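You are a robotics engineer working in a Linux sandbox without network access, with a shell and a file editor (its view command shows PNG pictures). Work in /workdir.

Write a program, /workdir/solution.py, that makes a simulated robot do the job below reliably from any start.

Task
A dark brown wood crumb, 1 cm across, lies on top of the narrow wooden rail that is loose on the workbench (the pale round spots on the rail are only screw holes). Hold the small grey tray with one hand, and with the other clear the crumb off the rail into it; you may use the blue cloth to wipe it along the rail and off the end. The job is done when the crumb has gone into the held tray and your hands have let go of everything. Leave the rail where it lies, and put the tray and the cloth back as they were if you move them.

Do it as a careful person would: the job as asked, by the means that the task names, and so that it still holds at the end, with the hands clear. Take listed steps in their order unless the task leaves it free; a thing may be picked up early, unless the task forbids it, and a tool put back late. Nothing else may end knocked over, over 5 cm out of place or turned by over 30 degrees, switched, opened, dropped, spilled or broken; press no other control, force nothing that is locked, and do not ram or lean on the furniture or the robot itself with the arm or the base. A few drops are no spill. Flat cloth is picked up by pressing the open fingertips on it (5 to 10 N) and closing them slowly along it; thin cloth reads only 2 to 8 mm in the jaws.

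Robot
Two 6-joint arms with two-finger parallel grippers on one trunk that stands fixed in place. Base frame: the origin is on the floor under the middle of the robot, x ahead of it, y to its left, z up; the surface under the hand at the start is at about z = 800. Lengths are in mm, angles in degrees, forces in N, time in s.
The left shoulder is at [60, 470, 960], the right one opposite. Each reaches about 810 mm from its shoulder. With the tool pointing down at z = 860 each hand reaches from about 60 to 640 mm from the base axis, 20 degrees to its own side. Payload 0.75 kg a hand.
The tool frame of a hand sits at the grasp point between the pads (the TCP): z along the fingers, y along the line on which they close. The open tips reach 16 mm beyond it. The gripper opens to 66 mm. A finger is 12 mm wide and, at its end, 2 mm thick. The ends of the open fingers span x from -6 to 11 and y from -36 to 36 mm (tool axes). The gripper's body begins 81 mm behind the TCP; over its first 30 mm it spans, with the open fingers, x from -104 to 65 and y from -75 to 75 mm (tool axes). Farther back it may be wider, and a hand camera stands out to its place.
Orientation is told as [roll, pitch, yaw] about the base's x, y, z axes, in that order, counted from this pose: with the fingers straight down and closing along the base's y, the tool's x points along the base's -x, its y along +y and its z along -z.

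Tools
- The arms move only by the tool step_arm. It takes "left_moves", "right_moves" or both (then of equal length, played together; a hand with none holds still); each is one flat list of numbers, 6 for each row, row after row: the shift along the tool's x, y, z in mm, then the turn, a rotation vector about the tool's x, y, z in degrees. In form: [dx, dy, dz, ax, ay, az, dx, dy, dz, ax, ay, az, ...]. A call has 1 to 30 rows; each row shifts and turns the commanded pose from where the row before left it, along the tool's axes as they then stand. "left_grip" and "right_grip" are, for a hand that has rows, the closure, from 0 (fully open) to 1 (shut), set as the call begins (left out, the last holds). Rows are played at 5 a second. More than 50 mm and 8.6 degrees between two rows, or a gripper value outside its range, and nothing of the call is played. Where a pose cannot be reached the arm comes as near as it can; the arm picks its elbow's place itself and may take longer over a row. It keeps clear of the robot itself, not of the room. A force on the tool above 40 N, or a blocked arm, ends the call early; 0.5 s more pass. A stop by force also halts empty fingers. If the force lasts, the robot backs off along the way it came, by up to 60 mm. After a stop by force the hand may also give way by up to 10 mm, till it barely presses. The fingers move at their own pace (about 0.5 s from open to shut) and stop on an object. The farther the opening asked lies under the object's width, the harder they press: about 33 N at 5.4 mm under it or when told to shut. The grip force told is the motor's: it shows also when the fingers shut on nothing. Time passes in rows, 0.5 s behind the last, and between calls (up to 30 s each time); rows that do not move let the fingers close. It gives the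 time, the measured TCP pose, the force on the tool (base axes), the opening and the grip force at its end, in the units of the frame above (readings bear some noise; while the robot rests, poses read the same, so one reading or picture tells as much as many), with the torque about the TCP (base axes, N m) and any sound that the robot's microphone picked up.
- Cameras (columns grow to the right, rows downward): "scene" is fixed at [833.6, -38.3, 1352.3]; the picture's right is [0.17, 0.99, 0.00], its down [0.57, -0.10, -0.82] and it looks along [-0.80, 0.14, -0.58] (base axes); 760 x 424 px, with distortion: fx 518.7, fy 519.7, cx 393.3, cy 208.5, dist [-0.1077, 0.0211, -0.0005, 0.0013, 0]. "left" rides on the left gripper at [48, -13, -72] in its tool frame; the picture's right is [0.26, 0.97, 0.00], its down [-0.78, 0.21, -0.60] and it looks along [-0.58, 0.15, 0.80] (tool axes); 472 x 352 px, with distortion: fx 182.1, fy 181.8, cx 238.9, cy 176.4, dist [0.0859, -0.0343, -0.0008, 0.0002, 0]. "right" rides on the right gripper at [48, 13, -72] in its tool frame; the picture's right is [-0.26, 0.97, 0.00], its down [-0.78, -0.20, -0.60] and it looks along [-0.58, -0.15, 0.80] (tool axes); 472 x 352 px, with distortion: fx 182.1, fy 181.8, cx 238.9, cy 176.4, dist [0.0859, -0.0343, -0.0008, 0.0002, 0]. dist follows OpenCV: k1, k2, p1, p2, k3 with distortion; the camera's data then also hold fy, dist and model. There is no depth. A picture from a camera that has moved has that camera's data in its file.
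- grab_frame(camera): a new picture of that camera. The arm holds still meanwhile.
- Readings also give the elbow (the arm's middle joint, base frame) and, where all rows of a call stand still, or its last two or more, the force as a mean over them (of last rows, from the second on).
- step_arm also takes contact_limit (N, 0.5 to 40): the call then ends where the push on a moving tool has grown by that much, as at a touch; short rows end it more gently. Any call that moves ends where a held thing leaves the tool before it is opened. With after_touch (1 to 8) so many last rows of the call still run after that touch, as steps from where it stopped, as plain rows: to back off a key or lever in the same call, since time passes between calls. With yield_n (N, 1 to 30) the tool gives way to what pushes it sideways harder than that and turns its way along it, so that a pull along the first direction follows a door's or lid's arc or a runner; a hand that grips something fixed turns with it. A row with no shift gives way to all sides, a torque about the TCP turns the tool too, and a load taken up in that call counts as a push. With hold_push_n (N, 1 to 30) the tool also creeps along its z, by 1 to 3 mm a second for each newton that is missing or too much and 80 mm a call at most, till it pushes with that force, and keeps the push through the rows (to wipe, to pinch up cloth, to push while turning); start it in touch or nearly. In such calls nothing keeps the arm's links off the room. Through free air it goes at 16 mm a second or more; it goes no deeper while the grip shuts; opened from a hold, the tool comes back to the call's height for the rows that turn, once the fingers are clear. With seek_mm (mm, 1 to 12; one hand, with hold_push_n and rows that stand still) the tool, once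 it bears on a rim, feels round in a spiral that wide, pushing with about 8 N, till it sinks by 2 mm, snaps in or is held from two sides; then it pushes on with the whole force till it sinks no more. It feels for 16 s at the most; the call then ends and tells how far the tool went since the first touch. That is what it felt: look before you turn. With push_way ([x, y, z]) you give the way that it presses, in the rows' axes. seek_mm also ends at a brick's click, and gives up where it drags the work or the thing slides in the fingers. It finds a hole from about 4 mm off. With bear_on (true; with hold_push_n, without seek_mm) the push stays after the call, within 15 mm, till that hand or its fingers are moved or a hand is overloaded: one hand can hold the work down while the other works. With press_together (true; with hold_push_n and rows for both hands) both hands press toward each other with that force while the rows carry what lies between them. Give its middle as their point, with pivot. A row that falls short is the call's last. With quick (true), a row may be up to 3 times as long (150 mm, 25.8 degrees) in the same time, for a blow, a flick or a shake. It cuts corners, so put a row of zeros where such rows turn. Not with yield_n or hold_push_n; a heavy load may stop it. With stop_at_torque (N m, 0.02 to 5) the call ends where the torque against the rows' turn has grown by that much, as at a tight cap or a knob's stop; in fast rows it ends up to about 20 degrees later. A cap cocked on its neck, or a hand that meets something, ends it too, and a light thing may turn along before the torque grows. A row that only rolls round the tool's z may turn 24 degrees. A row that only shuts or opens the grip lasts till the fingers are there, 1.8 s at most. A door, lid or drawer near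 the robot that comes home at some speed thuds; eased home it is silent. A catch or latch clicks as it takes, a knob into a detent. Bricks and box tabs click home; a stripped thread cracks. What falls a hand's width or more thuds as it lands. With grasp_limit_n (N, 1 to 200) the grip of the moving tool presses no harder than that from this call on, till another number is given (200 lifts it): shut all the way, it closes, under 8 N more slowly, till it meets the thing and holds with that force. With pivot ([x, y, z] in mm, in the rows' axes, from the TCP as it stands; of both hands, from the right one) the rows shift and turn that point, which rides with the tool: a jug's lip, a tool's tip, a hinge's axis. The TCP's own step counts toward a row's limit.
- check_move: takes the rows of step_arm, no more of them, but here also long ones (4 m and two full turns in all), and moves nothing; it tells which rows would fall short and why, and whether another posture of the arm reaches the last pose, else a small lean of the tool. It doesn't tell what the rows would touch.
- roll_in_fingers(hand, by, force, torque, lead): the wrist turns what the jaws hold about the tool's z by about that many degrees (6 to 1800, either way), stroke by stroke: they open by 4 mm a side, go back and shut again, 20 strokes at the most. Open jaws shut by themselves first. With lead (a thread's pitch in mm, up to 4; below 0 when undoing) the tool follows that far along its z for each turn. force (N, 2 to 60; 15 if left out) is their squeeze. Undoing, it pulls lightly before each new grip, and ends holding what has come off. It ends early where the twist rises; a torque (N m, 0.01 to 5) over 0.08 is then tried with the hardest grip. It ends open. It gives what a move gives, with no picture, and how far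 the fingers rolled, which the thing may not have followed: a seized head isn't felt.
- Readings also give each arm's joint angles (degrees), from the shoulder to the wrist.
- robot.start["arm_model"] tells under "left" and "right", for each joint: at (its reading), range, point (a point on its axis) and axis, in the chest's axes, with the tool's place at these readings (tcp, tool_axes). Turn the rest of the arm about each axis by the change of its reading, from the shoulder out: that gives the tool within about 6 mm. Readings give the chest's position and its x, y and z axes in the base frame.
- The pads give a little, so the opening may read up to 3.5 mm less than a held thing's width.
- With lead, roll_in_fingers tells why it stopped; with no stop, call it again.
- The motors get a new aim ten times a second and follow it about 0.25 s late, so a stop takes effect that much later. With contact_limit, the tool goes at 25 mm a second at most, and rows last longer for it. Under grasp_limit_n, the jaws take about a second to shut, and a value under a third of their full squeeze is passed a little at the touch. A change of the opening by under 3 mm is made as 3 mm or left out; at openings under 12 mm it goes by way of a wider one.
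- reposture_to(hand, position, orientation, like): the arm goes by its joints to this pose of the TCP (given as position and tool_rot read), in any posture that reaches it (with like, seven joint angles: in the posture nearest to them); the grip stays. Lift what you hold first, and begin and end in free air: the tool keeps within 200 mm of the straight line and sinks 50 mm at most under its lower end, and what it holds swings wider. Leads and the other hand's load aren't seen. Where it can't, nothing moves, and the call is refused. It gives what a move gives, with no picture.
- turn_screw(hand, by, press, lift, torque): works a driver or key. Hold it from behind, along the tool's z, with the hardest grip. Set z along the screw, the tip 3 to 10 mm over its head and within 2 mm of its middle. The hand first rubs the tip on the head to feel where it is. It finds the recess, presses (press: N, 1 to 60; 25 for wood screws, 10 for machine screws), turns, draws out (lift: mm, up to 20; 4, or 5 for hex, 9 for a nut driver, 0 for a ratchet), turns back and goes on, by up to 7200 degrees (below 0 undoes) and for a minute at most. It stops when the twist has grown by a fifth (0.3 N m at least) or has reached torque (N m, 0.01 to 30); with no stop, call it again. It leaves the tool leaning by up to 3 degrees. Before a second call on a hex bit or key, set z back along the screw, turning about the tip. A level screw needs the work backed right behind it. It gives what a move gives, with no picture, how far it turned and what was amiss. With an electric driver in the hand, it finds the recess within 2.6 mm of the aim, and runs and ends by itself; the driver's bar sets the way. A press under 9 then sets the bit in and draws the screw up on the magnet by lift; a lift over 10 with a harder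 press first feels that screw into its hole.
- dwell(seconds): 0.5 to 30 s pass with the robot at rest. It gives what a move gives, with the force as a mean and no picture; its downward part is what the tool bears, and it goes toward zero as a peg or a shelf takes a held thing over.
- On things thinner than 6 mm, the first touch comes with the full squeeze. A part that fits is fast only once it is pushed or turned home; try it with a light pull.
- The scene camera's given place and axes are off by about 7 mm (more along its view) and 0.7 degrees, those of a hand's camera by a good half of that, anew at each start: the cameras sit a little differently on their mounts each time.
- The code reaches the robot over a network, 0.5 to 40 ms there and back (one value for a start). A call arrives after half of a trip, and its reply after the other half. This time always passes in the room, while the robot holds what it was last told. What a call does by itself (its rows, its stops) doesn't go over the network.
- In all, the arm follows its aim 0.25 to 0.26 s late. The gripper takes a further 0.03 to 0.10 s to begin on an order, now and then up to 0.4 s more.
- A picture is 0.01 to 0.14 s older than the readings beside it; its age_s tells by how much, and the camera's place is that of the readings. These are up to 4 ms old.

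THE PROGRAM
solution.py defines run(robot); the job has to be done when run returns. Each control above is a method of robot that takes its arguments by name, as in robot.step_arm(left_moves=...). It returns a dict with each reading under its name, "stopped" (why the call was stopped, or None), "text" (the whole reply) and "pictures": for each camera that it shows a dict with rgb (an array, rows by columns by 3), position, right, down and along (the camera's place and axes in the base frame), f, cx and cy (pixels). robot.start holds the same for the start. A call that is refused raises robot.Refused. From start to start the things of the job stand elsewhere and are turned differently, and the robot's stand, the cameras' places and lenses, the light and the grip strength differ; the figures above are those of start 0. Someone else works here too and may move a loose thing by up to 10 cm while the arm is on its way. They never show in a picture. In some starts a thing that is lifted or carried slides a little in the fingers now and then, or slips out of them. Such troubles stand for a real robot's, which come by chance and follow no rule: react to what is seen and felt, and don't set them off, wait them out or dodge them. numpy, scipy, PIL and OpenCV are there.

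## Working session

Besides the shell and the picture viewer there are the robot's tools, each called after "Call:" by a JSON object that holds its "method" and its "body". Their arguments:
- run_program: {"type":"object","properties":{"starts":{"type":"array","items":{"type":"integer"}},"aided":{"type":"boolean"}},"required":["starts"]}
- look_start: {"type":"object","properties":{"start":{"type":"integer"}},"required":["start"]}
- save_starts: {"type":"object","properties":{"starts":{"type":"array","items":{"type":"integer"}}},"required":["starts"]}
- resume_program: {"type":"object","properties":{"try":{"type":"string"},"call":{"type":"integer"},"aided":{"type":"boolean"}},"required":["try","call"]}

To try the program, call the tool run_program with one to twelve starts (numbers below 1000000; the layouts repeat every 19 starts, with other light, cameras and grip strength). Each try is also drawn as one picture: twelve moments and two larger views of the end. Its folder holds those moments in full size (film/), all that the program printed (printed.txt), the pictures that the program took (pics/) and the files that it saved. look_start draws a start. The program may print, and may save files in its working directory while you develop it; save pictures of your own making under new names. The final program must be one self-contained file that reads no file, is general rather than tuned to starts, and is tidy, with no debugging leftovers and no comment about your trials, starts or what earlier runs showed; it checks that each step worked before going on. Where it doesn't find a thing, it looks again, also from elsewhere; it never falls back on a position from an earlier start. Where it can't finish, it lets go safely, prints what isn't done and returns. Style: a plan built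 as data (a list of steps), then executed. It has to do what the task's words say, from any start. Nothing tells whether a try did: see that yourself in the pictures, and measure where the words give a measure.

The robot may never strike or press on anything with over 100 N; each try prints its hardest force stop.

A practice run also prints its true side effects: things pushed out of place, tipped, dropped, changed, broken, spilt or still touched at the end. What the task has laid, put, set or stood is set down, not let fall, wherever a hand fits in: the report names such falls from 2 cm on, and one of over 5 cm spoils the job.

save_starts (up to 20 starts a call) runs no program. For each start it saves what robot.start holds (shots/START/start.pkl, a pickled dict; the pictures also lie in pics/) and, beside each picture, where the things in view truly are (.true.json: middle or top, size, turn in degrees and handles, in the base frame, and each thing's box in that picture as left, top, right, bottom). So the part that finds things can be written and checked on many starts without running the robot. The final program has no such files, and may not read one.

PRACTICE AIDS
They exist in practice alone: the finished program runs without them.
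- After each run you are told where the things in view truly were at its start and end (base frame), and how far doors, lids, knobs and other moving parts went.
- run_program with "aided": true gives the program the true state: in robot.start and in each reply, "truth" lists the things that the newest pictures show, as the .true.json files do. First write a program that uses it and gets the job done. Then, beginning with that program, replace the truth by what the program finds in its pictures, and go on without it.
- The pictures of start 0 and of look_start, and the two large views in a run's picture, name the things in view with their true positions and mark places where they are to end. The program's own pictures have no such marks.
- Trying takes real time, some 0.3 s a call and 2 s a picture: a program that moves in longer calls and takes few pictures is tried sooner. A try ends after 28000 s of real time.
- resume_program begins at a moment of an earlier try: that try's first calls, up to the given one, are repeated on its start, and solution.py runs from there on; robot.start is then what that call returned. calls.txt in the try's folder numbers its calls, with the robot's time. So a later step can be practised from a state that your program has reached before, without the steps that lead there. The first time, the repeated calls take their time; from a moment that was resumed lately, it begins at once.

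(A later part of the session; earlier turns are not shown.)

```bash
cd /workdir; sed -n 1,380p dev/p4_job.py
```

```text
# ---------------------------------------------------------------- choosing poses

TRAY_JAWS, SWEEP_JAWS, PINCH_JAWS = 34.0, 26.0, 19.0
TRAY_LIFT, TRAY_PITCH = 18.0, 6.0       # the tray when carried, and when held against the rail
CARRY_HEIGHT = 64.0                     # of a pinched crumb over the bench
WAITING_GAP = 48.0                      # between the rail's end and the tray, before the two are lined up
BLADE = np.array([3.6, -SWEEP_JAWS / 2, 0.0])   # the middle of the sweeping fingertip's edge, in tool axes
PINCH_LEAN, SLIDE_IN = 8.0, 19.0
RUN_UP, PUSH, SHORT_PUSH, FOLLOW_THROUGH = 13.0, 18.0, 11.0, 14.0
DROP = np.array([-32.0, 0.0, -22.0])    # where a pinched crumb is let go, in the axes of the tray's mouth
STAND_FRONT, STAND_TOP = 195.0, 865.0   # the robot's own stand


def hand_points(hand, width):
    """Points on the fingers and on the front of the gripper's body."""
    rings = ((-1.2, 8.4, 3.0, 0.0), (-5.0, 13.0, 10.0, -18.0), (-8.5, 18.0, 17.0, -38.0), (-13.0, 31.0, 23.0, -60.0))
    fingers = [[x, side * (width / 2 + y), z] for *xs, y, z in rings for x in xs for side in (-1, 1)]
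    return hand.at(fingers + [[x, y, -97.0] for x in (-104, 0, 65) for y in (-75, -40, 0, 40, 75)])


def least_room(off):
    """The least distance to a box, from how far each point lies outside it on each axis; below zero if one is in it."""
    return (np.linalg.norm(np.maximum(off, 0), axis=1) + np.minimum(off.max(1), 0)).min()


def room_for_hand(hand, width, rail):
    """The least distance from a hand at this pose to the rail and to the robot's stand."""
    points = hand_points(hand, width)
    back, across = rail.local(points)
    off_rail = np.column_stack([np.maximum(-back, back - RAIL[0]), np.abs(across) - RAIL[1] / 2, points[:, 2] - rail.end[2]])
    return min(least_room(off_rail), least_room(points[:, [0, 2]] - [STAND_FRONT, STAND_TOP]))


def room_between(one, other):
    """The least distance from either hand to the other's body."""
    return min(least_room(np.abs(a.local(hand_points(b, 0.0)) - [-19.5, 0.0, -147.0]) - [84.5, 75.0, 50.0])
               for a, b in ((one, other), (other, one)))


def tray_grips():
    """The ways to pinch one of the tray's walls, leaning along it, as poses in the tray's axes."""
    for wall in (0, 90, 180, 270):
        out, behind = (TRAY[1] / 2, 26.0) if wall % 180 else (TRAY[0] / 2, 10.0)
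        for heading in (wall - 90, wall + 90):
            for lean in (34.0, 27.0):
                yield Pose(way(wall) * (out - 1.5) - way(heading) * behind + UP * (TRAY[2] - 22.0), leaning(heading, lean))


def mouth_of(grip):
    """The middle of the rim that a gripping hand points to, with x leading out over it, in the tray's axes."""
    facing = 90.0 * round(grip.heading / 90.0)
    return Pose(way(facing) * TRAY / 2 + UP * TRAY[2], turn(UP * facing))


def waiting_pose(tray, grip, rail):
    """The lifted tray with its mouth toward the rail's end. It keeps the tilt that it showed on the bench."""
    mouth = tray @ mouth_of(grip)
    R = mouth.R @ turn(UP * wrap(rail.heading + 180 - mouth.heading))
    return Pose(np.r_[rail.at(-WAITING_GAP, 10.0)[:2], mouth.p[2] + TRAY_LIFT], R) @ mouth_of(grip).inverse()


def tethered_pose(tray, grip, rail, catch):
    """The lifted tray, turned toward the rail about the point `catch` of its wall, which stays in its place."""
    R = turn(UP * np.clip(wrap(rail.heading + 180 - (tray @ mouth_of(grip)).heading), -42.0, 42.0)) @ tray.R
    return Pose(tray.at(catch) - R @ catch + UP * TRAY_LIFT, R)


def choose_grip(arm, tray, home, rail, cloth):
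    def merit(grip):
        hand = tray @ grip
        turning = abs(wrap(hand.heading - rail.heading - 180))
        if turning > 115:
            return -np.inf
        at_rail = (waiting_pose(tray, grip, rail) @ grip).shifted(-way(rail.heading) * WAITING_GAP)
        ease = min(arm.ease(pose) for pose in (hand, backed_off(hand, 130), home @ grip, at_rail))
        worst = min(ease, 0.6 * min(room_for_hand(pose @ grip, TRAY_JAWS, rail) for pose in (tray, home)), 24.0)
        by_cloth = (np.linalg.norm(cloth - grip.p, axis=1) < 28).any()
        return worst + (worst > 0) * (abs(grip.p[1]) / 10 + 20 * grip.R[2, 0] - turning / 45 - 7 * by_cloth)

    grip = max(tray_grips(), key=merit)
    log('grip choice', grip.p, round((tray @ grip).heading), 'lean', round(np.degrees(np.arcsin(grip.R[2, 0]))), 'merit', round(merit(grip), 1))
    if merit(grip) <= 0:
        raise Setback("no wall of the tray can be taken")
    return grip


def backed_off(hand, by):
    return hand.shifted(-hand.R[:, 2] * by)


def way_round(start, goal, rail):
    """Tray poses that lead from `start` to `goal` round the rail's end, turning only well clear of it."""
    def leaving(pose):
        back, across = rail.local(pose.p)
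        short = back + np.hypot(*TRAY[:2]) / 2 + 25.0
        if short < 5:
            return [pose]
        aside = way(rail.heading + 90) * np.sign(across) * 10.0 * (abs(across) > TRAY[1] / 2)
        return [pose, pose.shifted(aside + way(rail.heading) * short)]

    return leaving(start) + leaving(goal)[::-1]


def over_rail(rail, back, across, height):
    """The pose for a look down at the rail, with the open fingers to either side of it."""
    return Pose(rail.at(back, across, height), leaning(rail.heading, 30))


def behind_crumb(arm, crumb, rail):
    """The hand's pose for a push: one fingertip on the flat of the rail behind the crumb, the other in the air.

    The push is turned from the rail's line, as far as the arm allows, so as to bring the crumb to the middle."""
    across = rail.local(crumb)[1]
    for steer in np.clip(9.0 * (np.clip(across, -2.5, 2.5) - across), -36.0, 36.0) * np.array([1.0, 0.75, 0.5, 0.25]):
        heading = rail.heading + steer
        R = turn(way(heading - 90) * 28.0) @ leaning(heading + 90, 0)
        spot = crumb - way(heading) * RUN_UP - UP * CRUMB_HEIGHT / 2
        off = rail.local(spot)[1]
        hand = Pose(spot - way(heading + 90) * (off - np.clip(off, -5.0, 5.0)) / way(steer)[0] - R @ BLADE, R)
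        if arm.ease(hand.shifted(UP * 55)) > 0:
            break
    return hand


def round_crumb(crumb, R):
    """The hand's pose for a pinch: the crumb between the fingertips, toward their lower corner."""
    pad = np.array([3.6 - 4.5 * R[2, 0], 0.0, -2.0])
    return Pose(np.r_[(crumb - R @ pad)[:2], crumb[2] - CRUMB_HEIGHT / 2], R)


def choose_pinch(arm, crumb, rail, other_hand):
    """Tool axes for a pinch, and the level way along which the fingers slide up to the crumb."""
    if crumb[2] > rail.end[2]:
        return leaning(rail.heading, PINCH_LEAN), way(rail.heading)

    def merit(choice):
        twist, lean, sense = choice
        hand = round_crumb(crumb, leaning(rail.heading + twist, lean))
        start = hand.shifted(-way(hand.heading) * sense * SLIDE_IN)
        room = min(room_for_hand(hand, PINCH_JAWS, rail) + 6.0, room_for_hand(start, PINCH_JAWS, rail), room_between(hand, other_hand) / 3)
        worst = min(arm.ease(hand), arm.ease(start), arm.ease(start.shifted(UP * 55)), 2 * room, 16.0)
        return worst + (worst > 0) * (8.0 - abs(twist - 90) / 45 - abs(lean - PINCH_LEAN) / 8 + sense / 2)

    twist, lean, sense = max(product((-20, -5, 10, 25, 60, 90, 120), (-14, -6, 2, 10, 18, 26, 34), (-1, 1)), key=merit)
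    log('pinch choice', twist, lean, sense, round(merit((twist, lean, sense)), 1), rail.local(crumb))
    if merit((twist, lean, sense)) < -8.0:
        raise Setback("the fingers do not get to the crumb")
    return leaning(rail.heading + twist, lean), way(rail.heading + twist) * sense


def choose_drop(arm, mouth, other_hand, rail):
    """Tool axes with which to reach into the held tray from its mouth, clear of the hand that holds it."""
    def merit(choice):
        twist, lean = choice
        hand = Pose(mouth.at(DROP), leaning(mouth.heading + 180 + twist, lean))
        return min(arm.ease(hand), room_for_hand(hand, OPEN, rail), room_between(hand, other_hand), 30.0) - abs(twist) / 10 - lean / 8

    twist, lean = max(product((-45, -30, -15, 0, 15, 30, 45), (24, 29, 34)), key=merit)
    log('drop choice', twist, lean, round(merit((twist, lean)), 1))
    return leaning(mouth.heading + 180 + twist, lean) if merit((twist, lean)) > -12.0 else None


# ---------------------------------------------------------------- the job

LEFT_LOOKOUTS = [Pose([410, 270, 1060], leaning(-90, 45)), Pose([340, 140, 1040], leaning(-90, 35)),
                 Pose([480, 200, 1000], leaning(-70, 35)), Pose([400, 380, 1040], leaning(-90, 35))]
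RIGHT_LOOKOUTS = [Pose([400, -160, 1020], leaning(90, 42)), Pose([460, -110, 990], leaning(90, 38)),
                  Pose([360, -260, 1000], leaning(90, 42)), Pose([350, -60, 1000], leaning(90, 38))]
CRUMB_LOOKOUTS = [(55, 0, 110), (90, 12, 60), (10, 0, 100), (170, 0, 70), (30, 70, 100), (60, -60, 100), (-30, 20, 100), (190, 70, 90), (270, 0, 90)]
DOCK_LOOKOUTS = [(20, -10, 100), (5, 15, 115), (35, 0, 85)]
TRAY_FACTS = {"tray found", "tray held", "tray brought", "tray down", "tray at the end", "tray slid", "tray in the way", "tray aside"}
CRUMB_FACTS = {"crumb found", "crumb fallen", "crumb held"}


class Job:
    """What is known so far, and the steps that add to it. `facts` holds what has been checked to be so."""

    def __init__(self, robot):
        self.robot = robot
        self.left, self.right = Arm(robot, "left"), Arm(robot, "right")
        self.left_eye, self.right_eye = HandCamera(self.left), HandCamera(self.right)
        self.facts = set()
        self.rail = self.crumb = None           # as the right hand sees them
        self.tray = None                        # as the left hand last saw it on the bench
        self.cloth = None                       # the cloth's points round it, in its axes
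        self.catch = None                       # the point of its wall that the cloth hangs on, if any
        self.home = None                        # its pose before it was first taken
        self.facing = None                      # its heading at the last check, to tell its two ends apart
        self.in_hand = None                     # its pose in the left hand's axes
        self.skew = np.zeros(3)                 # from where the left hand takes it to be to where the right sees it
        self.specks = []                        # spots that were taken for the crumb in vain
        self.dock_lookouts = cycle(DOCK_LOOKOUTS)

    @property
    def held_tray(self):
        return self.left.pose @ self.in_hand

    @property
    def mouth(self):
        return mouth_of(self.in_hand.inverse())

    # -- looking

    def look_at_rail(self, leeway=25.0):
        """A picture from the right hand. It also brings the rail's place up to date, if that is within `leeway`."""
        view = self.right_eye.look()
        rail = find_rail(view)
        log('rail', rail and (rail.end, round(rail.heading, 1), rail.end_seen))
        if rail and not rail.end_seen:
            rail = Rail(rail.at(rail.local(self.rail.end)[0]), rail.heading, True)
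        if rail and apart(rail.end, self.rail.end) < leeway and abs(wrap(rail.heading - self.rail.heading)) < 5 + leeway / 5:
            self.rail = rail
        return view

    def follow_tray(self, tray, point, leeway):
        """Take over a closer sighting of the standing tray, unless its `point` or its heading is far off."""
        log('follow', tray and (tray.at(point) - self.tray.at(point), tray.heading - self.tray.heading))
        if not tray or apart(tray.at(point), self.tray.at(point)) > leeway or abs(wrap(tray.heading - self.tray.heading)) > leeway:
            raise Setback("the tray is not where it was seen")
        self.tray = tray

    def sight_tray(self, view):
        """The held tray as the right hand's picture shows it, or None."""
        levelled = turn(np.degrees(np.cross(self.tray.R[:, 2], UP))) @ self.held_tray.R
        tray = locate_tray(view, Pose(self.held_tray.p + self.skew, levelled))
        self.skew = tray.p - self.held_tray.p if tray else np.zeros(3)
        return tray

    def sight_mouth(self, view):
        tray = self.sight_tray(view)
        if not tray:
            raise Setback("the right hand does not see the tray")
        return tray @ self.mouth

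    def mouth_by_rail(self, view):
        """How the held tray's mouth stands to the rail's end: the gap, the offset across it, the twist."""
        mouth = self.sight_mouth(view)
        lift = 0.0 if "tray down" in self.facts else (self.held_tray @ self.mouth).p[2] - (self.tray @ self.mouth).p[2]
        back, across = self.rail.local(view.slide_to(mouth.p, BENCH_Z + TRAY[2] + lift))
        twist = wrap(mouth.heading - self.rail.heading - 180)
        log('MOUTH gap %.1f across %.1f twist %.1f' % (-back + across * np.radians(twist), across, twist))
        return -back + across * np.radians(twist), across, twist

    def spot_crumb(self, view, last=None):
        """The middle of the crumb, on the rail or else on the bench, or None. A spot where it was `last` comes first."""
        def as_before(spot):
            return last is not None and apart(spot, last) < 15

        def untried(spot):
            return sum(apart(spot, speck) < 20 for speck in self.specks) < 2

        def faintest(spot):
            return 0.28 if self.rail.local(spot)[0] < 12 else 0.12 if as_before(spot) else 0.16

        on_rail = crumbs_on_rail(view, self.rail)
        log('spots on rail', [(round(c, 2), np.array(self.rail.local(p))) for c, p in on_rail[:3]])
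        spots = [p for contrast, p in on_rail if contrast > faintest(p) and untried(p)]
        spots.sort(key=lambda p: self.rail.local(p)[0] < 8)
        if not spots or "crumb fallen" in self.facts:
            on_bench = crumbs_on_bench(view, np.r_[view.hand.p[:2], BENCH_Z + CRUMB_HEIGHT / 2], self.rail, 165.0)
            log('spots on bench', [(round(c, 2), p) for c, p in on_bench[:3]])
            spots = [p for contrast, p in on_bench if contrast > (0.3 if as_before(p) else 0.55) and untried(p)]
        return max(spots, key=as_before, default=None)

    def lose_crumb(self, spot, why):
        self.specks.append(spot)
        self.facts -= CRUMB_FACTS
        raise Setback(why)

    def crumb_near(self, view, point, radius, may_be_hidden=False):
        """The crumb in a close picture. The fingers cast shadows there, so a spot counts more the nearer it is."""
        spots = (crumbs_on_bench if "crumb fallen" in self.facts else crumbs_near)(view, point, self.rail, radius)
        log('near', [(round(c, 2), p - point) for c, p in spots[:2]])
        spots = [(contrast - 0.12 * apart(spot, point) / radius, spot) for contrast, spot in spots]
        merit, spot = max(spots + [(0.11, None)], key=lambda spot: spot[0])
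        if spot is None and not may_be_hidden:
            raise Setback("the crumb has moved")
        return point if spot is None else spot

    def look_into_tray(self, view):
        """Look for the crumb in the held tray: with the left hand, and in this picture from the right."""
        from_left, tray = self.check_tray_held(), self.sight_tray(view)
        if crumb_in_tray(from_left, self.held_tray) or (tray and crumb_in_tray(view, tray)):
            self.facts.add("crumb in tray")

    def check_tray_held(self):
        """Measure how the tray sits in the left hand; it may have slid, or slipped out. Returns the picture."""
        view = self.left_eye.look()
        if self.left.width < 0.8:
            self.facts -= TRAY_FACTS
            self.facing += wrap(self.held_tray.heading - self.facing) / 2
            raise Setback("the tray is not in the hand")
        tray = locate_held_tray(view, view.hand @ self.in_hand)
        if tray:
            self.in_hand = view.hand.inverse() @ tray
        grip, self.facing = self.in_hand.inverse(), self.held_tray.heading
        log('in hand', bool(tray), 'width', self.left.width, grip.p, 'lean %.1f' % np.degrees(np.arcsin(grip.R[2, 0])))
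        if grip.p[2] > TRAY[2] - 13.0 or not 15 < np.degrees(np.arcsin(grip.R[2, 0])) < 46:
            self.facts.add("tray slid")
            raise Setback("the tray has slid in the fingers")
        return view

    def check_tray_home(self, view, leeway):
        """The standing tray as this picture shows it, if it is within `leeway` of its old place."""
        tray = locate_tray(view, self.home)
        if not tray or apart(tray.p, self.home.p) > leeway or abs(wrap(tray.heading - self.home.heading)) > leeway * 2 / 3:
            self.facts.discard("tray back")
            raise Setback("the tray does not stand as it stood")
        return tray

    def check_crumb_held(self):
        if self.right.width < 1.5:
            self.facts -= CRUMB_FACTS
            raise Setback("the crumb has slipped out of the fingers")

    # -- moving

    def look_from(self, back, across, height):
        self.right.rise(75.0)
        if self.right.width < OPEN - 5:
            self.right.grip(OPEN)
        self.right.move(over_rail(self.rail, back, across, height))
        return self.look_at_rail(120.0)

    def make_room(self):
        """Take the right hand back along the rail, away from the tray."""
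        if self.rail.local(self.right.pose.p)[0] < 150:
            self.right.rise(75.0)
            self.right.move(Pose(self.rail.at(180, 0, 90), leaning(self.rail.heading, 25)))

    def move_tray(self, goal, pace):
        self.left.move(goal @ self.in_hand.inverse(), pace, about=self.in_hand.p)
        if self.left.width < 0.8:
            self.check_tray_held()

    def leave_rail_end(self):
        if "tray down" in self.facts:
            self.facts -= {"tray down", "tray at the end"}
            self.left.move(self.left.pose.shifted(way(self.rail.heading) * 14 + UP * 10), pace=4.0)

    def release_tray(self):
        self.left.touch_down(56.0)
        self.left.grip(TRAY_JAWS)
        self.facts -= TRAY_FACTS
        self.left.move(backed_off(self.left.pose, 55).shifted(UP * 5), pace=8.0)

    def carry_tray(self, goal):
        self.leave_rail_end()
        start = Pose(np.r_[self.held_tray.p[:2], goal.p[2]], self.held_tray.R)
        for pose in way_round(start, goal, self.rail):
            self.move_tray(pose, 10.0)
        self.check_tray_held()

    def come_down(self, pose_for):
        """Bring the right hand down to `pose_for(crumb)` in two looks. Returns the lower one's picture."""
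        self.right.move(pose_for(self.crumb).shifted(UP * 55), pace=18.0)
        before, self.crumb = self.crumb, self.spot_crumb(self.look_at_rail(), self.crumb)
        if self.crumb is None or abs(self.crumb[2] - before[2]) > RAIL[2] / 2:
            self.lose_crumb(before, "the crumb is not where it was seen")
        if apart(self.crumb, before) > 30:
            raise Setback("the crumb has moved")
        for _ in range(2):
            self.right.move(pose_for(self.crumb).shifted(UP * 18), pace=10.0)
            view = self.right_eye.look()
            before, self.crumb = self.crumb, self.crumb_near(view, self.crumb, 11.0)
            if "crumb fallen" not in self.facts:
                self.rail = rail_beside(view, self.rail.shifted(self.crumb - before), self.crumb)
                log('ACROSS %.1f' % self.rail.local(self.crumb)[1])
                if abs(self.rail.local(self.crumb)[1]) > RAIL[1] / 2 - 1.0:
                    self.lose_crumb(before, "the dark spot is not on the rail's top")
            if abs(wrap(pose_for(self.crumb).heading - self.right.goal.heading)) < 10:
                break
        self.right.glide(pose_for(self.crumb).p + UP * 14 - self.right.goal.p)
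        self.right.touch_down(36.0)
        return view

    def slide(self, edge, point, ways, height):
        """Slide the fingertips' point `edge` up to `point`, along the level `ways` only, and keep it down at `height`."""
```

```bash
cd /workdir; sed -n 381,720p dev/p4_job.py
```

```text
        for _ in range(5):
            tip = self.right.pose.at(edge)
            miss, lift = sum(along * ((point - tip) @ along) for along in ways), max(tip[2] - height - 0.3, 0.0)
            log('slide', miss, '%.1f' % (tip[2] - height))
            if np.linalg.norm(miss) < 1.2 and lift < 0.6:
                break
            self.right.glide(miss * 0.85 - UP * lift)

    def line_up(self, crumb, edge, aside, height):
        """Bring `edge` in line with the crumb. Returns the crumb's place, which is looked at anew after a longer slide."""
        for _ in range(3):
            miss = (crumb - self.right.pose.at(edge)) @ aside
            self.slide(edge, crumb, [aside], height)
            if abs(miss) < 4.0:
                break
            crumb = self.crumb_near(self.right_eye.look(), crumb, 9.0, may_be_hidden=True)
        return crumb

    # -- the steps

    def find_rail(self):
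        """Look for the rail's left end from afar, and make sure of it from nearby."""
        for lookout in RIGHT_LOOKOUTS:
            self.right.move(lookout)
            self.rail = from_afar = find_rail(self.right_eye.look())
            if from_afar and from_afar.end_seen and self.right.ease(over_rail(from_afar, 90, 0, 100)) > 0:
                self.look_from(90, 0, 100)
                if self.rail is not from_afar:
                    return self.facts.add("rail found")
        raise Setback("the rail's end is not to be seen")

    def find_tray(self):
        self.make_room()
        self.left.rise(90.0)
        if self.left.width < OPEN - 5:
            self.left.grip(OPEN)
        for lookout in LEFT_LOOKOUTS:
            self.left.move(lookout)
            tray = search_tray(self.left_eye.look())
            if tray:
                self.left.move(Pose(tray.p + [0, 85, 150], leaning(-90, 32)))
                view = self.left_eye.look()
                tray = locate_tray(view, tray)
            if tray:
                flipped = self.facing is not None and abs(wrap(tray.heading - self.facing)) > 90
                self.tray = Pose(tray.p, tray.R @ turn(UP * (180 if flipped else 0)))
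                self.facing, self.cloth = self.tray.heading, self.tray.local(cloth_round(view, tray.p, 130.0))
                touching = self.cloth[(np.abs(self.cloth[:, :2]) < TRAY[:2] / 2 + 5.5).all(1)]
                if len(touching) and not self.home:
                    self.catch = touching.mean(0)
                    self.facts.add("tray caught")
                return self.facts.add("tray found")
        raise Setback("the tray is not to be seen")

    def take_tray(self):
        self.facts.discard("tray found")
        grip = choose_grip(self.left, self.tray, self.home or self.tray, self.rail, self.cloth)
        for distance, leeway in ((130, 35.0), (55, 15.0), (0, 9.0)):
            self.left.move(backed_off(self.tray @ grip, distance), pace=20.0 if distance else 7.0)
            view = self.left_eye.look()
            tray = locate_tray(view, self.tray) if distance else fit_tray(view, self.tray, (8, 8, 4, 1.5, 1.5, 8))[0]
            self.follow_tray(tray, grip.p, leeway)
            if self.left.width > TRAY_JAWS + 5:
                self.left.grip(TRAY_JAWS)
        self.home = self.home or self.tray
        self.left.grip(0.0, wait=5)
        self.in_hand = grip.inverse()
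        self.facts |= {"tray found", "tray held"}
        self.left.move(self.left.pose.shifted(UP * TRAY_LIFT), pace=4.0)
        self.check_tray_held()

    def set_tray_down(self):
        """Level the tray and let go of it, right where it is."""
        self.make_room()
        self.leave_rail_end()
        level = self.tray.R @ turn(UP * (self.held_tray.heading - self.tray.heading))
        self.move_tray(Pose(self.held_tray.p + UP * 6, level), 4.0)
        self.release_tray()

    def bring_tray(self):
        """A tray that is caught on the cloth stays over its place, since it would drag the cloth along."""
        if "tray caught" in self.facts:
            self.carry_tray(tethered_pose(self.home, self.in_hand.inverse(), self.rail, self.catch))
        else:
            self.carry_tray(waiting_pose(self.tray, self.in_hand.inverse(), self.rail))
        self.facts.add("tray brought")

    def move_tray_aside(self):
        self.right.rise(110.0)
        self.move_tray(self.held_tray.shifted(way(self.rail.heading) * 85.0), 8.0)
        self.facts -= {"tray brought", "tray in the way"}
        self.facts.add("tray aside")
        self.check_tray_held()

    def find_crumb(self):
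        for lookout in CRUMB_LOOKOUTS:
            view = self.look_from(*lookout)
            self.crumb = self.spot_crumb(view)
            if (self.crumb is None or "crumb touched" in self.facts) and lookout[0] < 60 and "tray aside" not in self.facts:
                self.look_into_tray(view)
            if "crumb in tray" in self.facts:
                return
            if self.crumb is not None and self.crumb[2] > self.rail.end[2]:
                self.facts.discard("tray aside")
                return self.facts.add("crumb found")
            if self.crumb is not None and "tray down" not in self.facts:
                if (np.abs(self.held_tray.local(self.crumb - self.skew)[:2]) < TRAY[:2] / 2 + 38.0).all():
                    self.facts.add("tray in the way")
                return self.facts.update({"crumb found", "crumb fallen"})
            if "tray down" in self.facts and (self.crumb is not None or lookout[0] > 100):
                self.facts.discard("tray brought")
                raise Setback("the crumb is neither on the rail nor in the tray")
        self.specks = []
        if "tray aside" in self.facts:
            self.facts -= {"tray aside", "tray in the way"}
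        else:
            self.facts.add("tray in the way")
        raise Setback("the crumb is not to be seen")

    def set_tray_to_end(self):
        """The right camera sees both the rail's end and the tray, and so guides the left hand."""
        view = self.look_from(*next(self.dock_lookouts))
        self.facts.discard("tray brought")
        for _ in range(4):
            gap, across, twist = self.mouth_by_rail(view)
            mouth = self.held_tray @ self.mouth
            level = (self.tray @ self.mouth).R @ turn(UP * wrap(mouth.heading - twist - (self.tray @ self.mouth).heading))
            goal = mouth.p - way(self.rail.heading) * (gap - 16.0) - way(self.rail.heading + 90) * across
            goal = Pose(np.r_[goal[:2], (self.tray @ self.mouth).p[2] + 14.0], level @ turn([0, TRAY_PITCH, 0]))
            if apart(goal.p, mouth.p) < 7 and np.linalg.norm(turn_of(goal.R.T @ mouth.R)) < 3:
                break
            self.move_tray(goal @ self.mouth.inverse(), 6.0)
            self.check_tray_held()
            view = self.look_at_rail()
        else:
            raise Setback("the tray does not line up with the rail")
        self.facts.add("tray down")
        self.left.touch_down(56.0)
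        for _ in range(3):
            gap, across, _ = self.mouth_by_rail(self.look_at_rail())
            sideways = np.clip(across, -gap / 2, gap / 2) if gap > 5 else 0.0
            if gap > 0.5:
                self.left.glide(-way(self.rail.heading) * min(gap + 1.0, 25.0) - way(self.rail.heading + 90) * sideways)
            if gap < 5:
                self.check_tray_held()
                return self.facts.update({"tray brought", "tray at the end"})
        raise Setback("the tray does not come up to the rail's end")

    def sweep_crumb(self):
        """A few short pushes toward the rail's end, with a look before each. The last goes over the end."""
        self.right.rise(75.0)
        self.right.grip(SWEEP_JAWS)
        view = self.come_down(lambda crumb: behind_crumb(self.right, crumb, self.rail))
        ahead, aside = way(self.right.goal.heading - 90), way(self.right.goal.heading)
        steer, touch = wrap(self.right.goal.heading - 90 - self.rail.heading), self.right.pose.at(BLADE)[2]
        expected, view = view.slide_to(self.crumb, touch + 1.2), self.right_eye.look()
        crumb = self.crumb_near(view, expected, 11.0)
        rail = rail_beside(view, self.rail.shifted(crumb - self.crumb), crumb)
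        self.facts.add("crumb touched")
        for pushes in range(3):
            back, across = rail.local(crumb)
            log('TOUCH', crumb - self.right.pose.at(BLADE), 'steer %.0f back %.1f across %.1f' % (steer, back, across))
            push = PUSH if abs(steer) < 15 and abs(across) < 4.5 else SHORT_PUSH
            drift = np.tan(np.radians(steer))
            last = back < push + 12 and abs(across + back * drift) < 8
            if pushes and not last and abs(across + push * drift) > max(4.0, abs(across) - 1.0):
                break
            crumb = self.line_up(crumb, BLADE, aside, touch)
            self.check_tray_held()
            run_up = (crumb - self.right.pose.at(BLADE)) @ ahead
            if last:
                self.facts.discard("crumb found")
                self.right.glide(ahead * (run_up + back + FOLLOW_THROUGH), pace=12.0)
                break
            self.right.glide(ahead * (run_up + push), pace=5.0)
            self.right.glide(-ahead * 9.0)
            self.crumb = crumb + ahead * push - rail.end + self.rail.end
            view = self.right_eye.look()
            crumb = self.crumb_near(view, crumb + ahead * push, 14.0)
            rail = rail_beside(view, rail, crumb)
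            self.crumb = crumb - rail.end + self.rail.end
        self.right.move(self.right.pose.shifted(UP * 25), pace=6.0)
        if "crumb found" not in self.facts:
            self.look_into_tray(self.right_eye.look())

    def pinch_crumb(self):
        """Touch down short of the crumb, slide the fingertips to either side of it, and close them gently."""
        self.right.rise(75.0)
        self.right.grip(PINCH_JAWS)
        R, ahead = choose_pinch(self.right, self.crumb, self.rail, self.left.pose)
        view = self.come_down(lambda crumb: round_crumb(crumb, R).shifted(-ahead * SLIDE_IN))
        touch = self.right.pose.p[2]
        crumb = self.crumb_near(self.right_eye.look(), view.slide_to(self.crumb, touch + 1.2), 8.0, may_be_hidden=True)
        crumb = self.line_up(crumb, np.zeros(3), R[:, 1], touch)
        self.facts.add("crumb touched")
        self.slide(np.zeros(3), round_crumb(crumb, R).p, [ahead, R[:, 1]], touch)
        log('PINCH %.1f' % (self.right.pose.p[2] - touch), 'miss', (round_crumb(crumb, R).p - self.right.pose.p) @ R, self.right_eye.look() and '')
        for _ in range(3):
            self.right.grip(0.0, force=5.0, wait=6)
            if self.right.width < 10.0:
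                break
            self.right.glide(UP * 1.0, turn_back=False)
        if not 1.5 < self.right.width < 10.0:
            self.right.grip(PINCH_JAWS)
            self.lose_crumb(self.crumb, "the fingers have missed the crumb")
        self.right.grip(0.0, force=2.0)
        self.facts.add("crumb held")
        self.right.move(self.right.pose.shifted(UP * 12), pace=3.0)
        self.right.rise(CARRY_HEIGHT)
        if "tray aside" in self.facts:
            self.right.move(Pose(self.rail.at(20, 0, CARRY_HEIGHT - RAIL[2]), leaning(self.rail.heading, 26)), pace=10.0)
            self.facts -= {"tray aside", "tray in the way"}

    def set_crumb_in_tray(self):
        """Carry the crumb low to the tray's mouth, look, and reach in."""
        mouth = (self.held_tray @ self.mouth).shifted(self.skew)
        R = choose_drop(self.right, mouth, self.left.pose, self.rail)
        if R is None:
            self.facts -= {"tray caught", "tray brought"}
            raise Setback("the right hand does not get into the tray")
        self.right.rise(CARRY_HEIGHT)
        self.right.move(Pose(np.r_[mouth.at([20.0, 0.0, 0.0])[:2], BENCH_Z + CARRY_HEIGHT + 8.0], R), pace=12.0)
        mouth = self.sight_mouth(self.right_eye.look())
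        self.check_tray_held()
        for up in (34.0, 0.0):
            self.check_crumb_held()
            self.right.move(Pose(mouth.at(DROP) + UP * up, R), pace=6.0)
        self.right.grip(15.0)
        self.facts -= CRUMB_FACTS
        self.right.move(backed_off(self.right.pose, 60).shifted(UP * 15), pace=8.0)
        self.look_into_tray(self.right_eye.look())

    def put_tray_back(self):
        self.make_room()
        self.carry_tray(self.home.shifted(UP * TRAY_LIFT))
        self.move_tray(self.home.shifted(UP * 10), 3.0)
        self.release_tray()
        self.check_tray_home(self.left_eye.look(), 15.0)
        self.facts.add("tray back")

    def check_crumb(self):
        self.left.rise(70.0)
        self.left.grip(OPEN)
        for heading in (-90, -125, -55):
            lookout = Pose(self.home.p - way(heading) * 70 + UP * 100, leaning(heading, 28))
            if self.left.ease(lookout) > 0:
                self.left.move(lookout)
                view = self.left_eye.look()
                if crumb_in_tray(view, self.check_tray_home(view, 28.0)):
                    return self.facts.add("crumb seen")
        self.facts -= {"crumb in tray", "tray back"}
        raise Setback("the crumb does not show in the tray")

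    def clear_hands(self):
        for arm in (self.right, self.left):
            arm.rise(170.0)
            arm.grip(OPEN)
        self.facts.add("hands clear")

    def take_stock(self):
        """After a setback: find out what the hands still hold."""
        reply = self.robot.dwell(seconds=0.5)
        self.left.read(reply)
        self.right.read(reply)
        for fact, check in (("crumb held", self.check_crumb_held), ("tray held", self.check_tray_held)):
            try:
                if fact in self.facts and "tray slid" not in self.facts:
                    check()
            except Setback as setback:
                print("Setback:", setback)

    def let_go(self):
        """Give up safely: set down what is held, and lift the hands."""
        def set_crumb_down():
            self.right.move(Pose(self.rail.at(60, 0, 20), leaning(self.rail.heading - 5, 14)), pace=8.0)
            self.right.touch_down(36.0)

        def lift(arm):
            arm.grip(max(arm.width, TRAY_JAWS))
            arm.rise(170.0)

        for fact, action in (("crumb held", set_crumb_down), (None, lambda: lift(self.right)), ("tray held", self.put_tray_back),
                             ("tray held", self.release_tray), (None, lambda: lift(self.left))):
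            try:
                if fact is None or fact in self.facts:
                    action()
            except (Setback, self.robot.Refused) as setback:
                print("Setback:", setback)


# A step is due when all the facts under `given` hold and none under `unless`. The first step that is due
# is done next, so after a setback the plan goes on from wherever the checks have put it.
Step = namedtuple("Step", "name action given unless tries")
PLAN = [
    Step("find the rail", Job.find_rail, [], ["rail found"], 2),
    Step("set the slid tray down", Job.set_tray_down, ["tray slid"], [], 8),
    Step("find the tray", Job.find_tray, [], ["tray found", "tray back"], 12),
    Step("take hold of the tray", Job.take_tray, [], ["tray held", "tray back"], 12),
    Step("bring the tray to the rail", Job.bring_tray, [], ["tray brought", "tray aside", "crumb in tray"], 14),
    Step("move the tray out of the way", Job.move_tray_aside, ["tray in the way"], ["tray aside"], 4),
    Step("find the crumb", Job.find_crumb, [], ["crumb found", "crumb in tray"], 12),
    Step("pick up the fallen crumb", Job.pinch_crumb, ["crumb fallen"], ["crumb held"], 10),
    Step("pick the crumb off the rail", Job.pinch_crumb, ["tray caught", "crumb found"], ["crumb held"], 10),
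    Step("set the crumb in the tray", Job.set_crumb_in_tray, ["crumb held"], [], 8),
    Step("hold the tray against the rail's end", Job.set_tray_to_end, [], ["tray at the end", "crumb in tray"], 8),
    Step("sweep the crumb into the tray", Job.sweep_crumb, [], ["crumb in tray"], 15),
    Step("put the tray back", Job.put_tray_back, [], ["tray back"], 8),
    Step("see that the crumb is still in the tray", Job.check_crumb, [], ["crumb seen"], 4),
    Step("clear the hands", Job.clear_hands, [], ["hands clear"], 3),
]
GOALS = {"crumb in tray": "The crumb is not in the tray.", "tray back": "The tray is not known to be back in its place."}


def run(robot):
    job, tried = Job(robot), Counter()
    while True:
        due = [step for step in PLAN if job.facts.issuperset(step.given) and job.facts.isdisjoint(step.unless)]
        if not due:
            print("Done: the crumb is in the tray, and the tray is back in its place.")
            return
        step = due[0]
        tried[step.name] += 1
        if tried[step.name] > step.tries:
            job.let_go()
            print("Not done: could not %s." % step.name, *[lack for fact, lack in GOALS.items() if fact not in job.facts])
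            return
        log('STEP', step.name)
        try:
            step.action(job)
        except (Setback, robot.Refused) as setback:
            log('SETBACK', setback)
            print("Setback (%s): %s" % (step.name, setback))
            job.take_stock()
```

```bash
cd /workdir; grep -nE "STEP|SETBACK|pinch choice|spots on|LOOK" runs/034_start136/log.txt | sed -n 1,80p | cut -c1-220; echo; cat dev/t_fall.py
```

```text
3:LOOK 1 right  tray [345, 69, 816] 6 0 chip [470, -30, 840] 90 0
5:LOOK 2 right  tray [345, 69, 816] 6 0 chip [470, -30, 840] 90 0
8:LOOK 3 right  tray [345, 69, 816] 6 0 chip [470, -30, 840] 90 0
10:spots on rail [(0.22, ([52.9, -1.3])), (0.11, ([100.6,  -8.3])), (0.08, ([90.8,  7.3]))]
13:LOOK 4 right  tray [345, 69, 816] 6 0 chip [470, -30, 840] 90 0
15:spots on rail [(0.28, ([55.6, -1.5])), (0.13, ([6.8, 4. ])), (0.04, ([81.5,  2.1]))]
17:LOOK 5 right  tray [345, 69, 816] 6 0 chip [470, -30, 840] 90 0
30:LOOK 6 right  tray [345, 69, 816] 6 0 chip [470, -30, 840] 90 0
46:LOOK 7 right  tray [345, 69, 816] 6 0 chip [470, -29, 840] 90 0
52:STEP find the rail
54:LOOK 8 right  tray [345, 69, 816] 6 0 chip [492, -76, 803] 30 91
56:LOOK 9 right  tray [345, 69, 816] 6 0 chip [492, -76, 803] 30 91
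58:STEP find the tray
61:LOOK 10 left  tray [345, 69, 816] 6 0 chip [492, -76, 803] 30 91
64:LOOK 11 left  tray [345, 69, 816] 6 0 chip [492, -76, 803] 30 91
66:STEP take hold of the tray
69:LOOK 12 left  tray [345, 69, 816] 6 0 chip [492, -76, 803] 30 91
74:LOOK 13 left  tray [345, 69, 816] 6 0 chip [492, -76, 803] 30 91
78:LOOK 14 left  tray [345, 69, 816] 6 0 chip [492, -76, 803] 30 91
82:LOOK 15 left  tray [345, 69, 834] 5 0 chip [492, -76, 803] 30 91
85:STEP bring the tray to the rail
90:LOOK 16 left  tray [467, 126, 834] 0 0 chip [492, -76, 803] 30 91
93:STEP find the crumb
95:LOOK 17 right  tray [468, 125, 834] 0 0 chip [492, -76, 803] 30 91
97:spots on rail [(0.1, ([100.1,  -8.4])), (0.09, ([91. ,  7.8])), (0.06, ([204.4,   6.8]))]
98:spots on bench [(1.0, ([485.8, -68.6, 802.5])), (0.11, ([483.7,  35.5, 802.5])), (0.09, ([473.9,  39.5, 802.5]))]
99:STEP pick up the fallen crumb
101:pinch choice 90 -6 1 9.1 ((97.3357503217992), (-21.74457986963688))
103:LOOK 18 right  tray [468, 125, 834] 0 0 chip [492, -76, 803] 30 91
105:spots on rail [(0.07, ([103.1,  -9. ])), (0.06, ([ 78.5, -11.9])), (0.06, ([93.9,  9.4]))]
106:spots on bench [(0.13, ([488.2, -72. , 802.5])), (0.11, ([547.8, -77.7, 802.5])), (0.08, ([458. , -69.7, 802.5]))]
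107:SETBACK the crumb is not where it was seen
108:LOOK 19 left  tray [468, 125, 834] 0 0 chip [492, -76, 803] 30 91
111:STEP find the crumb
114:SETBACK the right hand does not reach [469. -26. 948.]
115:LOOK 20 left  tray [468, 125, 834] 0 0 chip [492, -76, 803] 30 91
118:STEP find the crumb
119:SETBACK the right hand does not reach [469. -26. 948.]
120:LOOK 21 left  tray [468, 125, 834] 0 0 chip [492, -76, 803] 30 91
123:STEP find the crumb
124:SETBACK the right hand does not reach [469. -26. 948.]
125:LOOK 22 left  tray [468, 125, 834] 0 0 chip [492, -76, 803] 30 91
128:STEP find the crumb
129:SETBACK the right hand does not reach [469. -26. 948.]
130:LOOK 23 left  tray [468, 125, 834] 0 0 chip [492, -76, 803] 30 91
133:STEP find the crumb
134:SETBACK the right hand does not reach [469. -26. 948.]
135:LOOK 24 left  tray [468, 125, 833] 0 0 chip [492, -76, 803] 30 91
138:STEP find the crumb
139:SETBACK the right hand does not reach [469. -26. 948.]
140:LOOK 25 left  tray [468, 125, 833] 0 0 chip [492, -76, 803] 30 91
143:STEP find the crumb
144:SETBACK the right hand does not reach [469. -26. 948.]
145:LOOK 26 left  tray [468, 125, 833] 0 0 chip [492, -76, 803] 30 91
148:STEP find the crumb
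149:SETBACK the right hand does not reach [469. -26. 948.]
150:LOOK 27 left  tray [468, 125, 833] 0 0 chip [492, -76, 803] 30 91
153:STEP find the crumb
154:SETBACK the right hand does not reach [469. -26. 948.]
155:LOOK 28 left  tray [468, 124, 833] 0 0 chip [492, -76, 803] 30 91
158:STEP find the crumb
159:SETBACK the right hand does not reach [469. -26. 948.]
160:LOOK 29 left  tray [468, 124, 833] 0 0 chip [492, -76, 803] 30 91
163:STEP find the crumb
164:SETBACK the right hand does not reach [469. -26. 948.]
165:LOOK 30 left  tray [468, 124, 833] 0 0 chip [492, -76, 803] 30 91
175:LOOK 31 left  tray [342, 71, 831] 5 2 chip [492, -76, 803] 30 91
188:LOOK 32 left  tray [342, 69, 816] 6 0 chip [492, -76, 803] 30 91


# ---- dev harness: tip the crumb off one side of the rail first, then do the job
job_run = run
def run(robot):
    rng = np.random.default_rng(int(abs(robot.start['right_position'][0]) * 10) + SEED)
    job = Job(robot); A = job.right
    job.left.move(Pose([380, 270, 1060], leaning(-90, 30)))
    job.find_rail(); job.in_hand = Pose([0, 0, 300.], np.eye(3)); job.facts.add('tray aside')
    try:
        job.find_crumb(); job.pinch_crumb()
        back, across = rng.uniform(5, 120), SIDE * rng.uniform(13, 17)
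        log('PRELUDE', round(back), round(across, 1))
        R = leaning(job.rail.heading + 80, 8)
        A.move(Pose(job.rail.at(back, 0, 24), leaning(job.rail.heading + 30, 8)), pace=10.0)
        A.move(Pose(job.rail.at(back, across, 8) - R @ [3, 0, 0], R), pace=6.0)
        A.grip(16.0); A.rise(90)
    except Setback as e:
        log('PRELUDE failed', e); job.take_stock()
    A.grip(OPEN)
    job.facts, job.in_hand, job.specks = set(), None, []
    globals()['Job'] = lambda robot: job
    job_run(robot)
SEED = 2
SIDE = -1
```

```bash
cd /workdir; sed -n 93,120p runs/034_start136/log.txt | cut -c1-220; cat dev/env.py; cat dev/crop.py; ls runs/034_start136 | head -50
```

```text
STEP find the crumb
move right [466.9 -23.9 948. ] err [-1.2 -0.1 -3.2] q [ 40.  37.  59.  24.  65. 126.] off [ 0.   0.  -0.4 -0.3  0.2  0.3]
LOOK 17 right  tray [468, 125, 834] 0 0 chip [492, -76, 803] 30 91
rail (([468.1,  29.5, 838. ]), (87.6), True)
spots on rail [(0.1, ([100.1,  -8.4])), (0.09, ([91. ,  7.8])), (0.06, ([204.4,   6.8]))]
spots on bench [(1.0, ([485.8, -68.6, 802.5])), (0.11, ([483.7,  35.5, 802.5])), (0.09, ([473.9,  39.5, 802.5]))]
STEP pick up the fallen crumb
grip right 19.0 -> 19.1
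pinch choice 90 -6 1 9.1 ((97.3357503217992), (-21.74457986963688))
move right [509.1 -69.6 855. ] err [1.4 3.3 4.7] q [43. 59. 29. -4. 87. 46.] off [-0.1 -0.6  0.2 -0.3 -0.4  0.2]
LOOK 18 right  tray [468, 125, 834] 0 0 chip [492, -76, 803] 30 91
rail (([469.4,  -7.8, 838. ]), (87.7), False)
spots on rail [(0.07, ([103.1,  -9. ])), (0.06, ([ 78.5, -11.9])), (0.06, ([93.9,  9.4]))]
spots on bench [(0.13, ([488.2, -72. , 802.5])), (0.11, ([547.8, -77.7, 802.5])), (0.08, ([458. , -69.7, 802.5]))]
SETBACK the crumb is not where it was seen
LOOK 19 left  tray [468, 125, 834] 0 0 chip [492, -76, 803] 30 91
held fit 1.0
in hand True width 2.0 [63.3  9.1  9.8] lean 33.8
STEP find the crumb
move right [510.6 -66.7 875. ] err [2.5 2.1 4.4] q [43. 61. 22. -4. 92. 46.] off [-0.  -1.2  0.8 -0.2 -1.   0.2]
grip right 66.0 -> 66.0
SETBACK the right hand does not reach [469. -26. 948.]
LOOK 20 left  tray [468, 125, 834] 0 0 chip [492, -76, 803] 30 91
held fit 1.0
in hand True width 2.0 [63.3  8.9  9.6] lean 33.7
STEP find the crumb
SETBACK the right hand does not reach [469. -26. 948.]
LOOK 21 left  tray [468, 125, 834] 0 0 chip [492, -76, 803] 30 91
import sys, glob, json, os
for f in ('p0_debug','p1_motion','p2_camera','p3_vision','p4_job'): exec(open(f'/workdir/dev/{f}.py').read())
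def start_view(s, side):
    d=pickle.load(open(f'/workdir/shots/{s}/start.pkl','rb'))
    v=View(d['pictures'][side])
    if side=='scene': return v,None,None
    R=Rotation.from_euler('xyz',d[side+'_tool_rot'],degrees=True).as_matrix()@np.diag([-1.,1,-1])
    return v,np.array(d[side+'_position'])+R@TIP,R
def truth(s):
    T={}
    for c in ['scene','left','right']:
        for t in json.load(open(f'/workdir/shots/{s}/pics/000_{c}.true.json'))['things']: T[t['name']]=t
    return T
def tile(ims,cols,path='/tmp/a.png'):
    h=max(i.shape[0] for i in ims); w=max(i.shape[1] for i in ims)
    W=np.zeros((h*((len(ims)+cols-1)//cols),w*cols,3),np.uint8)
    for k,i in enumerate(ims):
        if i.ndim==2: i=np.dstack([i]*3)
        W[h*(k//cols):h*(k//cols)+i.shape[0],w*(k%cols):w*(k%cols)+i.shape[1]]=np.clip(i,0,255)
    cv2.imwrite(path,W[...,::-1])

def log(*a): LOG.append(a)
LOG=[]
def keep(*a): pass
class Fake:
    def __init__(s,start): s.start=start; s.q=[]
    def grab_frame(s,camera): return {'pictures':{camera:s.q.pop()}}
def rig(s):
    rb=Fake(pickle.load(open(f'/workdir/shots/{s}/start.pkl','rb')))
    return {h:HandCamera(Arm(rb,h)) for h in('left','right')}
def feed(cam,d):
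    cam.arm.robot.q.append(d['pic']); cam.arm.width=d['width']; return cam.look()
def show(v,pts=(),sc=1,crop=None,mask=True):
    im=cv2.resize(np.clip(v.rgb*1.3,0,255),None,fx=sc,fy=sc,interpolation=cv2.INTER_CUBIC).clip(0,255).astype(np.uint8)
    if mask: cv2.drawContours(im,cv2.findContours(cv2.resize(v.free,None,fx=sc,fy=sc,interpolation=0),cv2.RETR_LIST,cv2.CHAIN_APPROX_NONE)[0],-1,(0,255,255),1)
    for P,col,r in pts:
        for u in v.project(np.atleast_2d(P)):
            cv2.circle(im,tuple(np.round(((u+.5)*sc-.5)*16).astype(int).tolist()),max(r*16,8),col,1,cv2.LINE_AA,4)
    if crop: im=im[int(crop[1]*sc):int(crop[3]*sc),int(crop[0]*sc):int(crop[2]*sc)]
    return im
def load(*runs): return sum((pickle.load(open(f'/tmp/set_{r}.pkl','rb')) for r in runs),[])
def view_of(e):
    v=View(e['pic']); v.origin=e['origin']; v.free=np.unpackbits(e['free'])[:v.free.size].reshape(v.free.shape); v.hand=Pose(*e['hand']); v.width=e['width']; return v
# crop.py out cols scale x0 y0 x1 y1 gain files...
import sys,pickle,cv2,numpy as np
out,cols,sc=sys.argv[1],int(sys.argv[2]),float(sys.argv[3]); x0,y0,x1,y1=map(int,sys.argv[4:8]); g=float(sys.argv[8])
ims=[]
for f in sys.argv[9:]:
    im=pickle.load(open(f,'rb'))['pic']['rgb'][y0:y1,x0:x1]
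    im=cv2.resize(np.clip(im*g,0,255).astype(np.uint8),None,fx=sc,fy=sc,interpolation=cv2.INTER_CUBIC)
    cv2.putText(im,f.split('start')[-1][:-4],(3,12),0,0.4,(255,255,0),1); ims.append(im)
while len(ims)%cols: ims.append(ims[0]*0)
cv2.imwrite(out,np.vstack([np.hstack(ims[i:i+cols]) for i in range(0,len(ims),cols)])[...,::-1])
calls.txt
film
film.png
log.txt
pics
printed.txt
solution.py
v001_right.pkl
v002_right.pkl
v003_right.pkl
v004_right.pkl
v005_right.pkl
v006_right.pkl
v007_right.pkl
v008_right.pkl
v009_right.pkl
v010_left.pkl
v011_left.pkl
v012_left.pkl
v013_left.pkl
v014_left.pkl
v015_left.pkl
v016_left.pkl
v017_right.pkl
v018_right.pkl
v019_left.pkl
v020_left.pkl
v021_left.pkl
v022_left.pkl
v023_left.pkl
v024_left.pkl
v025_left.pkl
v026_left.pkl
v027_left.pkl
v028_left.pkl
v029_left.pkl
v030_left.pkl
v031_left.pkl
v032_left.pkl
```

```bash
cd /workdir; python3 dev/crop.py /tmp/a.png 2 1.6 0 0 472 352 1.3 runs/034_start136/v017_right.pkl runs/034_start136/v018_right.pkl
```

```text
(no output)
```

View /tmp/a.png

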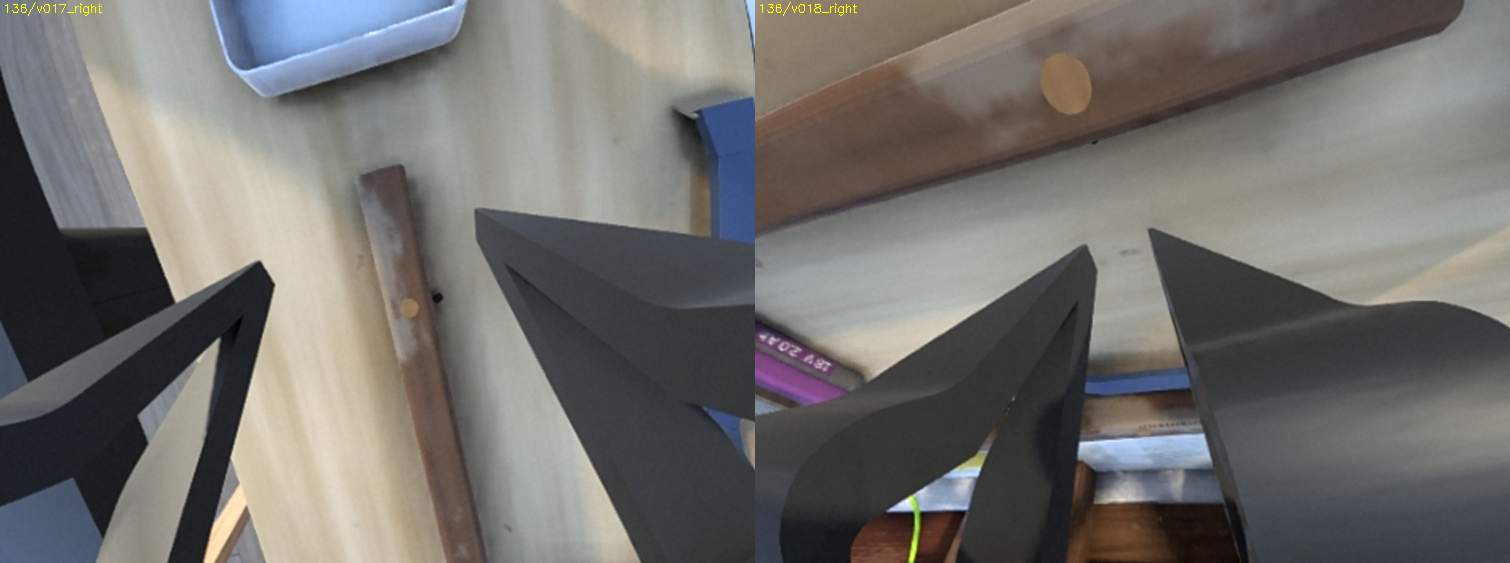

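```bash
cd /workdir; grep -nE "STEP|SETBACK|inside|LOOK" runs/034_start142/log.txt | tail -42 | cut -c1-200
```

```text
164:LOOK 26 left  tray [367, 61, 816] -53 0
166:inside [(0.32, ([-59.3, -39.1]), 0.49), (0.3, ([-59.3,  39.2]), 0.46), (0.28, ([55.6, 39.6]), 0.59)]
167:SETBACK the crumb does not show in the tray
168:STEP find the tray
170:LOOK 27 left  tray [367, 61, 816] -53 0
173:LOOK 28 left  tray [367, 61, 816] -53 0
175:STEP take hold of the tray
178:LOOK 29 left  tray [367, 61, 816] -53 0
183:LOOK 30 left  tray [367, 61, 816] -53 0
187:LOOK 31 left  tray [367, 61, 816] -53 0
191:LOOK 32 left  tray [364, 65, 833] -52 0
194:STEP bring the tray to the rail
199:LOOK 33 left  tray [459, 64, 841] -1 0
202:STEP find the crumb
204:LOOK 34 right  tray [459, 63, 841] -1 0
208:LOOK 35 left  tray [459, 63, 841] -1 0
212:inside [(0.86, ([ 22.2, -21.9]), 0.44), (0.35, ([59.8, 40.4]), 0.6), (0.18, ([61.8,  9.5]), 0.59)]
213:inside [(0.24, ([61., 23.]), 0.63), (0.19, ([ 58.8, -14. ]), 0.59), (0.17, ([-58.5,  25.1]), 0.61)]
215:LOOK 36 right  tray [459, 63, 841] -1 0
220:LOOK 37 right  tray [459, 62, 841] -1 0
224:LOOK 38 left  tray [459, 62, 841] -1 0
228:inside [(0.9, ([ 21.8, -21.5]), 0.44), (0.39, ([59.2, 41.1]), 0.63), (0.19, ([61.6,  7.2]), 0.6)]
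229:inside [(0.28, ([61.5, 29.5]), 0.63), (0.27, ([-58.2,  31. ]), 0.6), (0.25, ([ 53.8, -39.7]), 0.49)]
231:LOOK 39 right  tray [460, 62, 841] -1 0 chip [573, -136, 802] -31 0
235:STEP pick up the fallen crumb
239:LOOK 40 right  tray [460, 62, 841] -1 0 chip [573, -136, 802] -31 0
244:LOOK 41 right  tray [460, 62, 841] -1 0 chip [573, -136, 802] -31 0
255:LOOK 42 right  tray [459, 62, 840] -1 0 chip [573, -136, 802] -31 0
265:LOOK 43 right  tray [460, 61, 840] -1 0 chip [573, -136, 802] -31 0
271:STEP set the crumb in the tray
274:LOOK 44 right  tray [459, 61, 839] -1 0 chip [458, 0, 871] -11 15
276:LOOK 45 left  tray [459, 61, 839] -1 0 chip [458, 0, 871] -11 15
283:LOOK 46 right  tray [459, 61, 838] -1 0 chip [456, 52, 828] -17 0
284:LOOK 47 left  tray [459, 61, 838] -1 0 chip [456, 52, 828] -17 0
288:inside [(1.28, ([4.8, 9.9]), 0.15), (0.9, ([ 22.6, -20.5]), 0.45), (0.3, ([58.9, 41.1]), 0.66)]
289:STEP put the tray back
294:LOOK 48 left  tray [365, 64, 833] -52 1 chip [356, 61, 824] -68 1
307:LOOK 49 left  tray [366, 63, 816] -52 0 chip [356, 60, 806] -68 0
309:STEP see that the crumb is still in the tray
313:LOOK 50 left  tray [366, 63, 816] -52 0 chip [356, 60, 806] -68 0
315:inside [(1.21, ([3.2, 9.4]), 0.19), (0.32, ([ 58.5, -36.1]), 0.54), (0.26, ([58.3, 39.8]), 0.51)]
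316:STEP clear the hands
```

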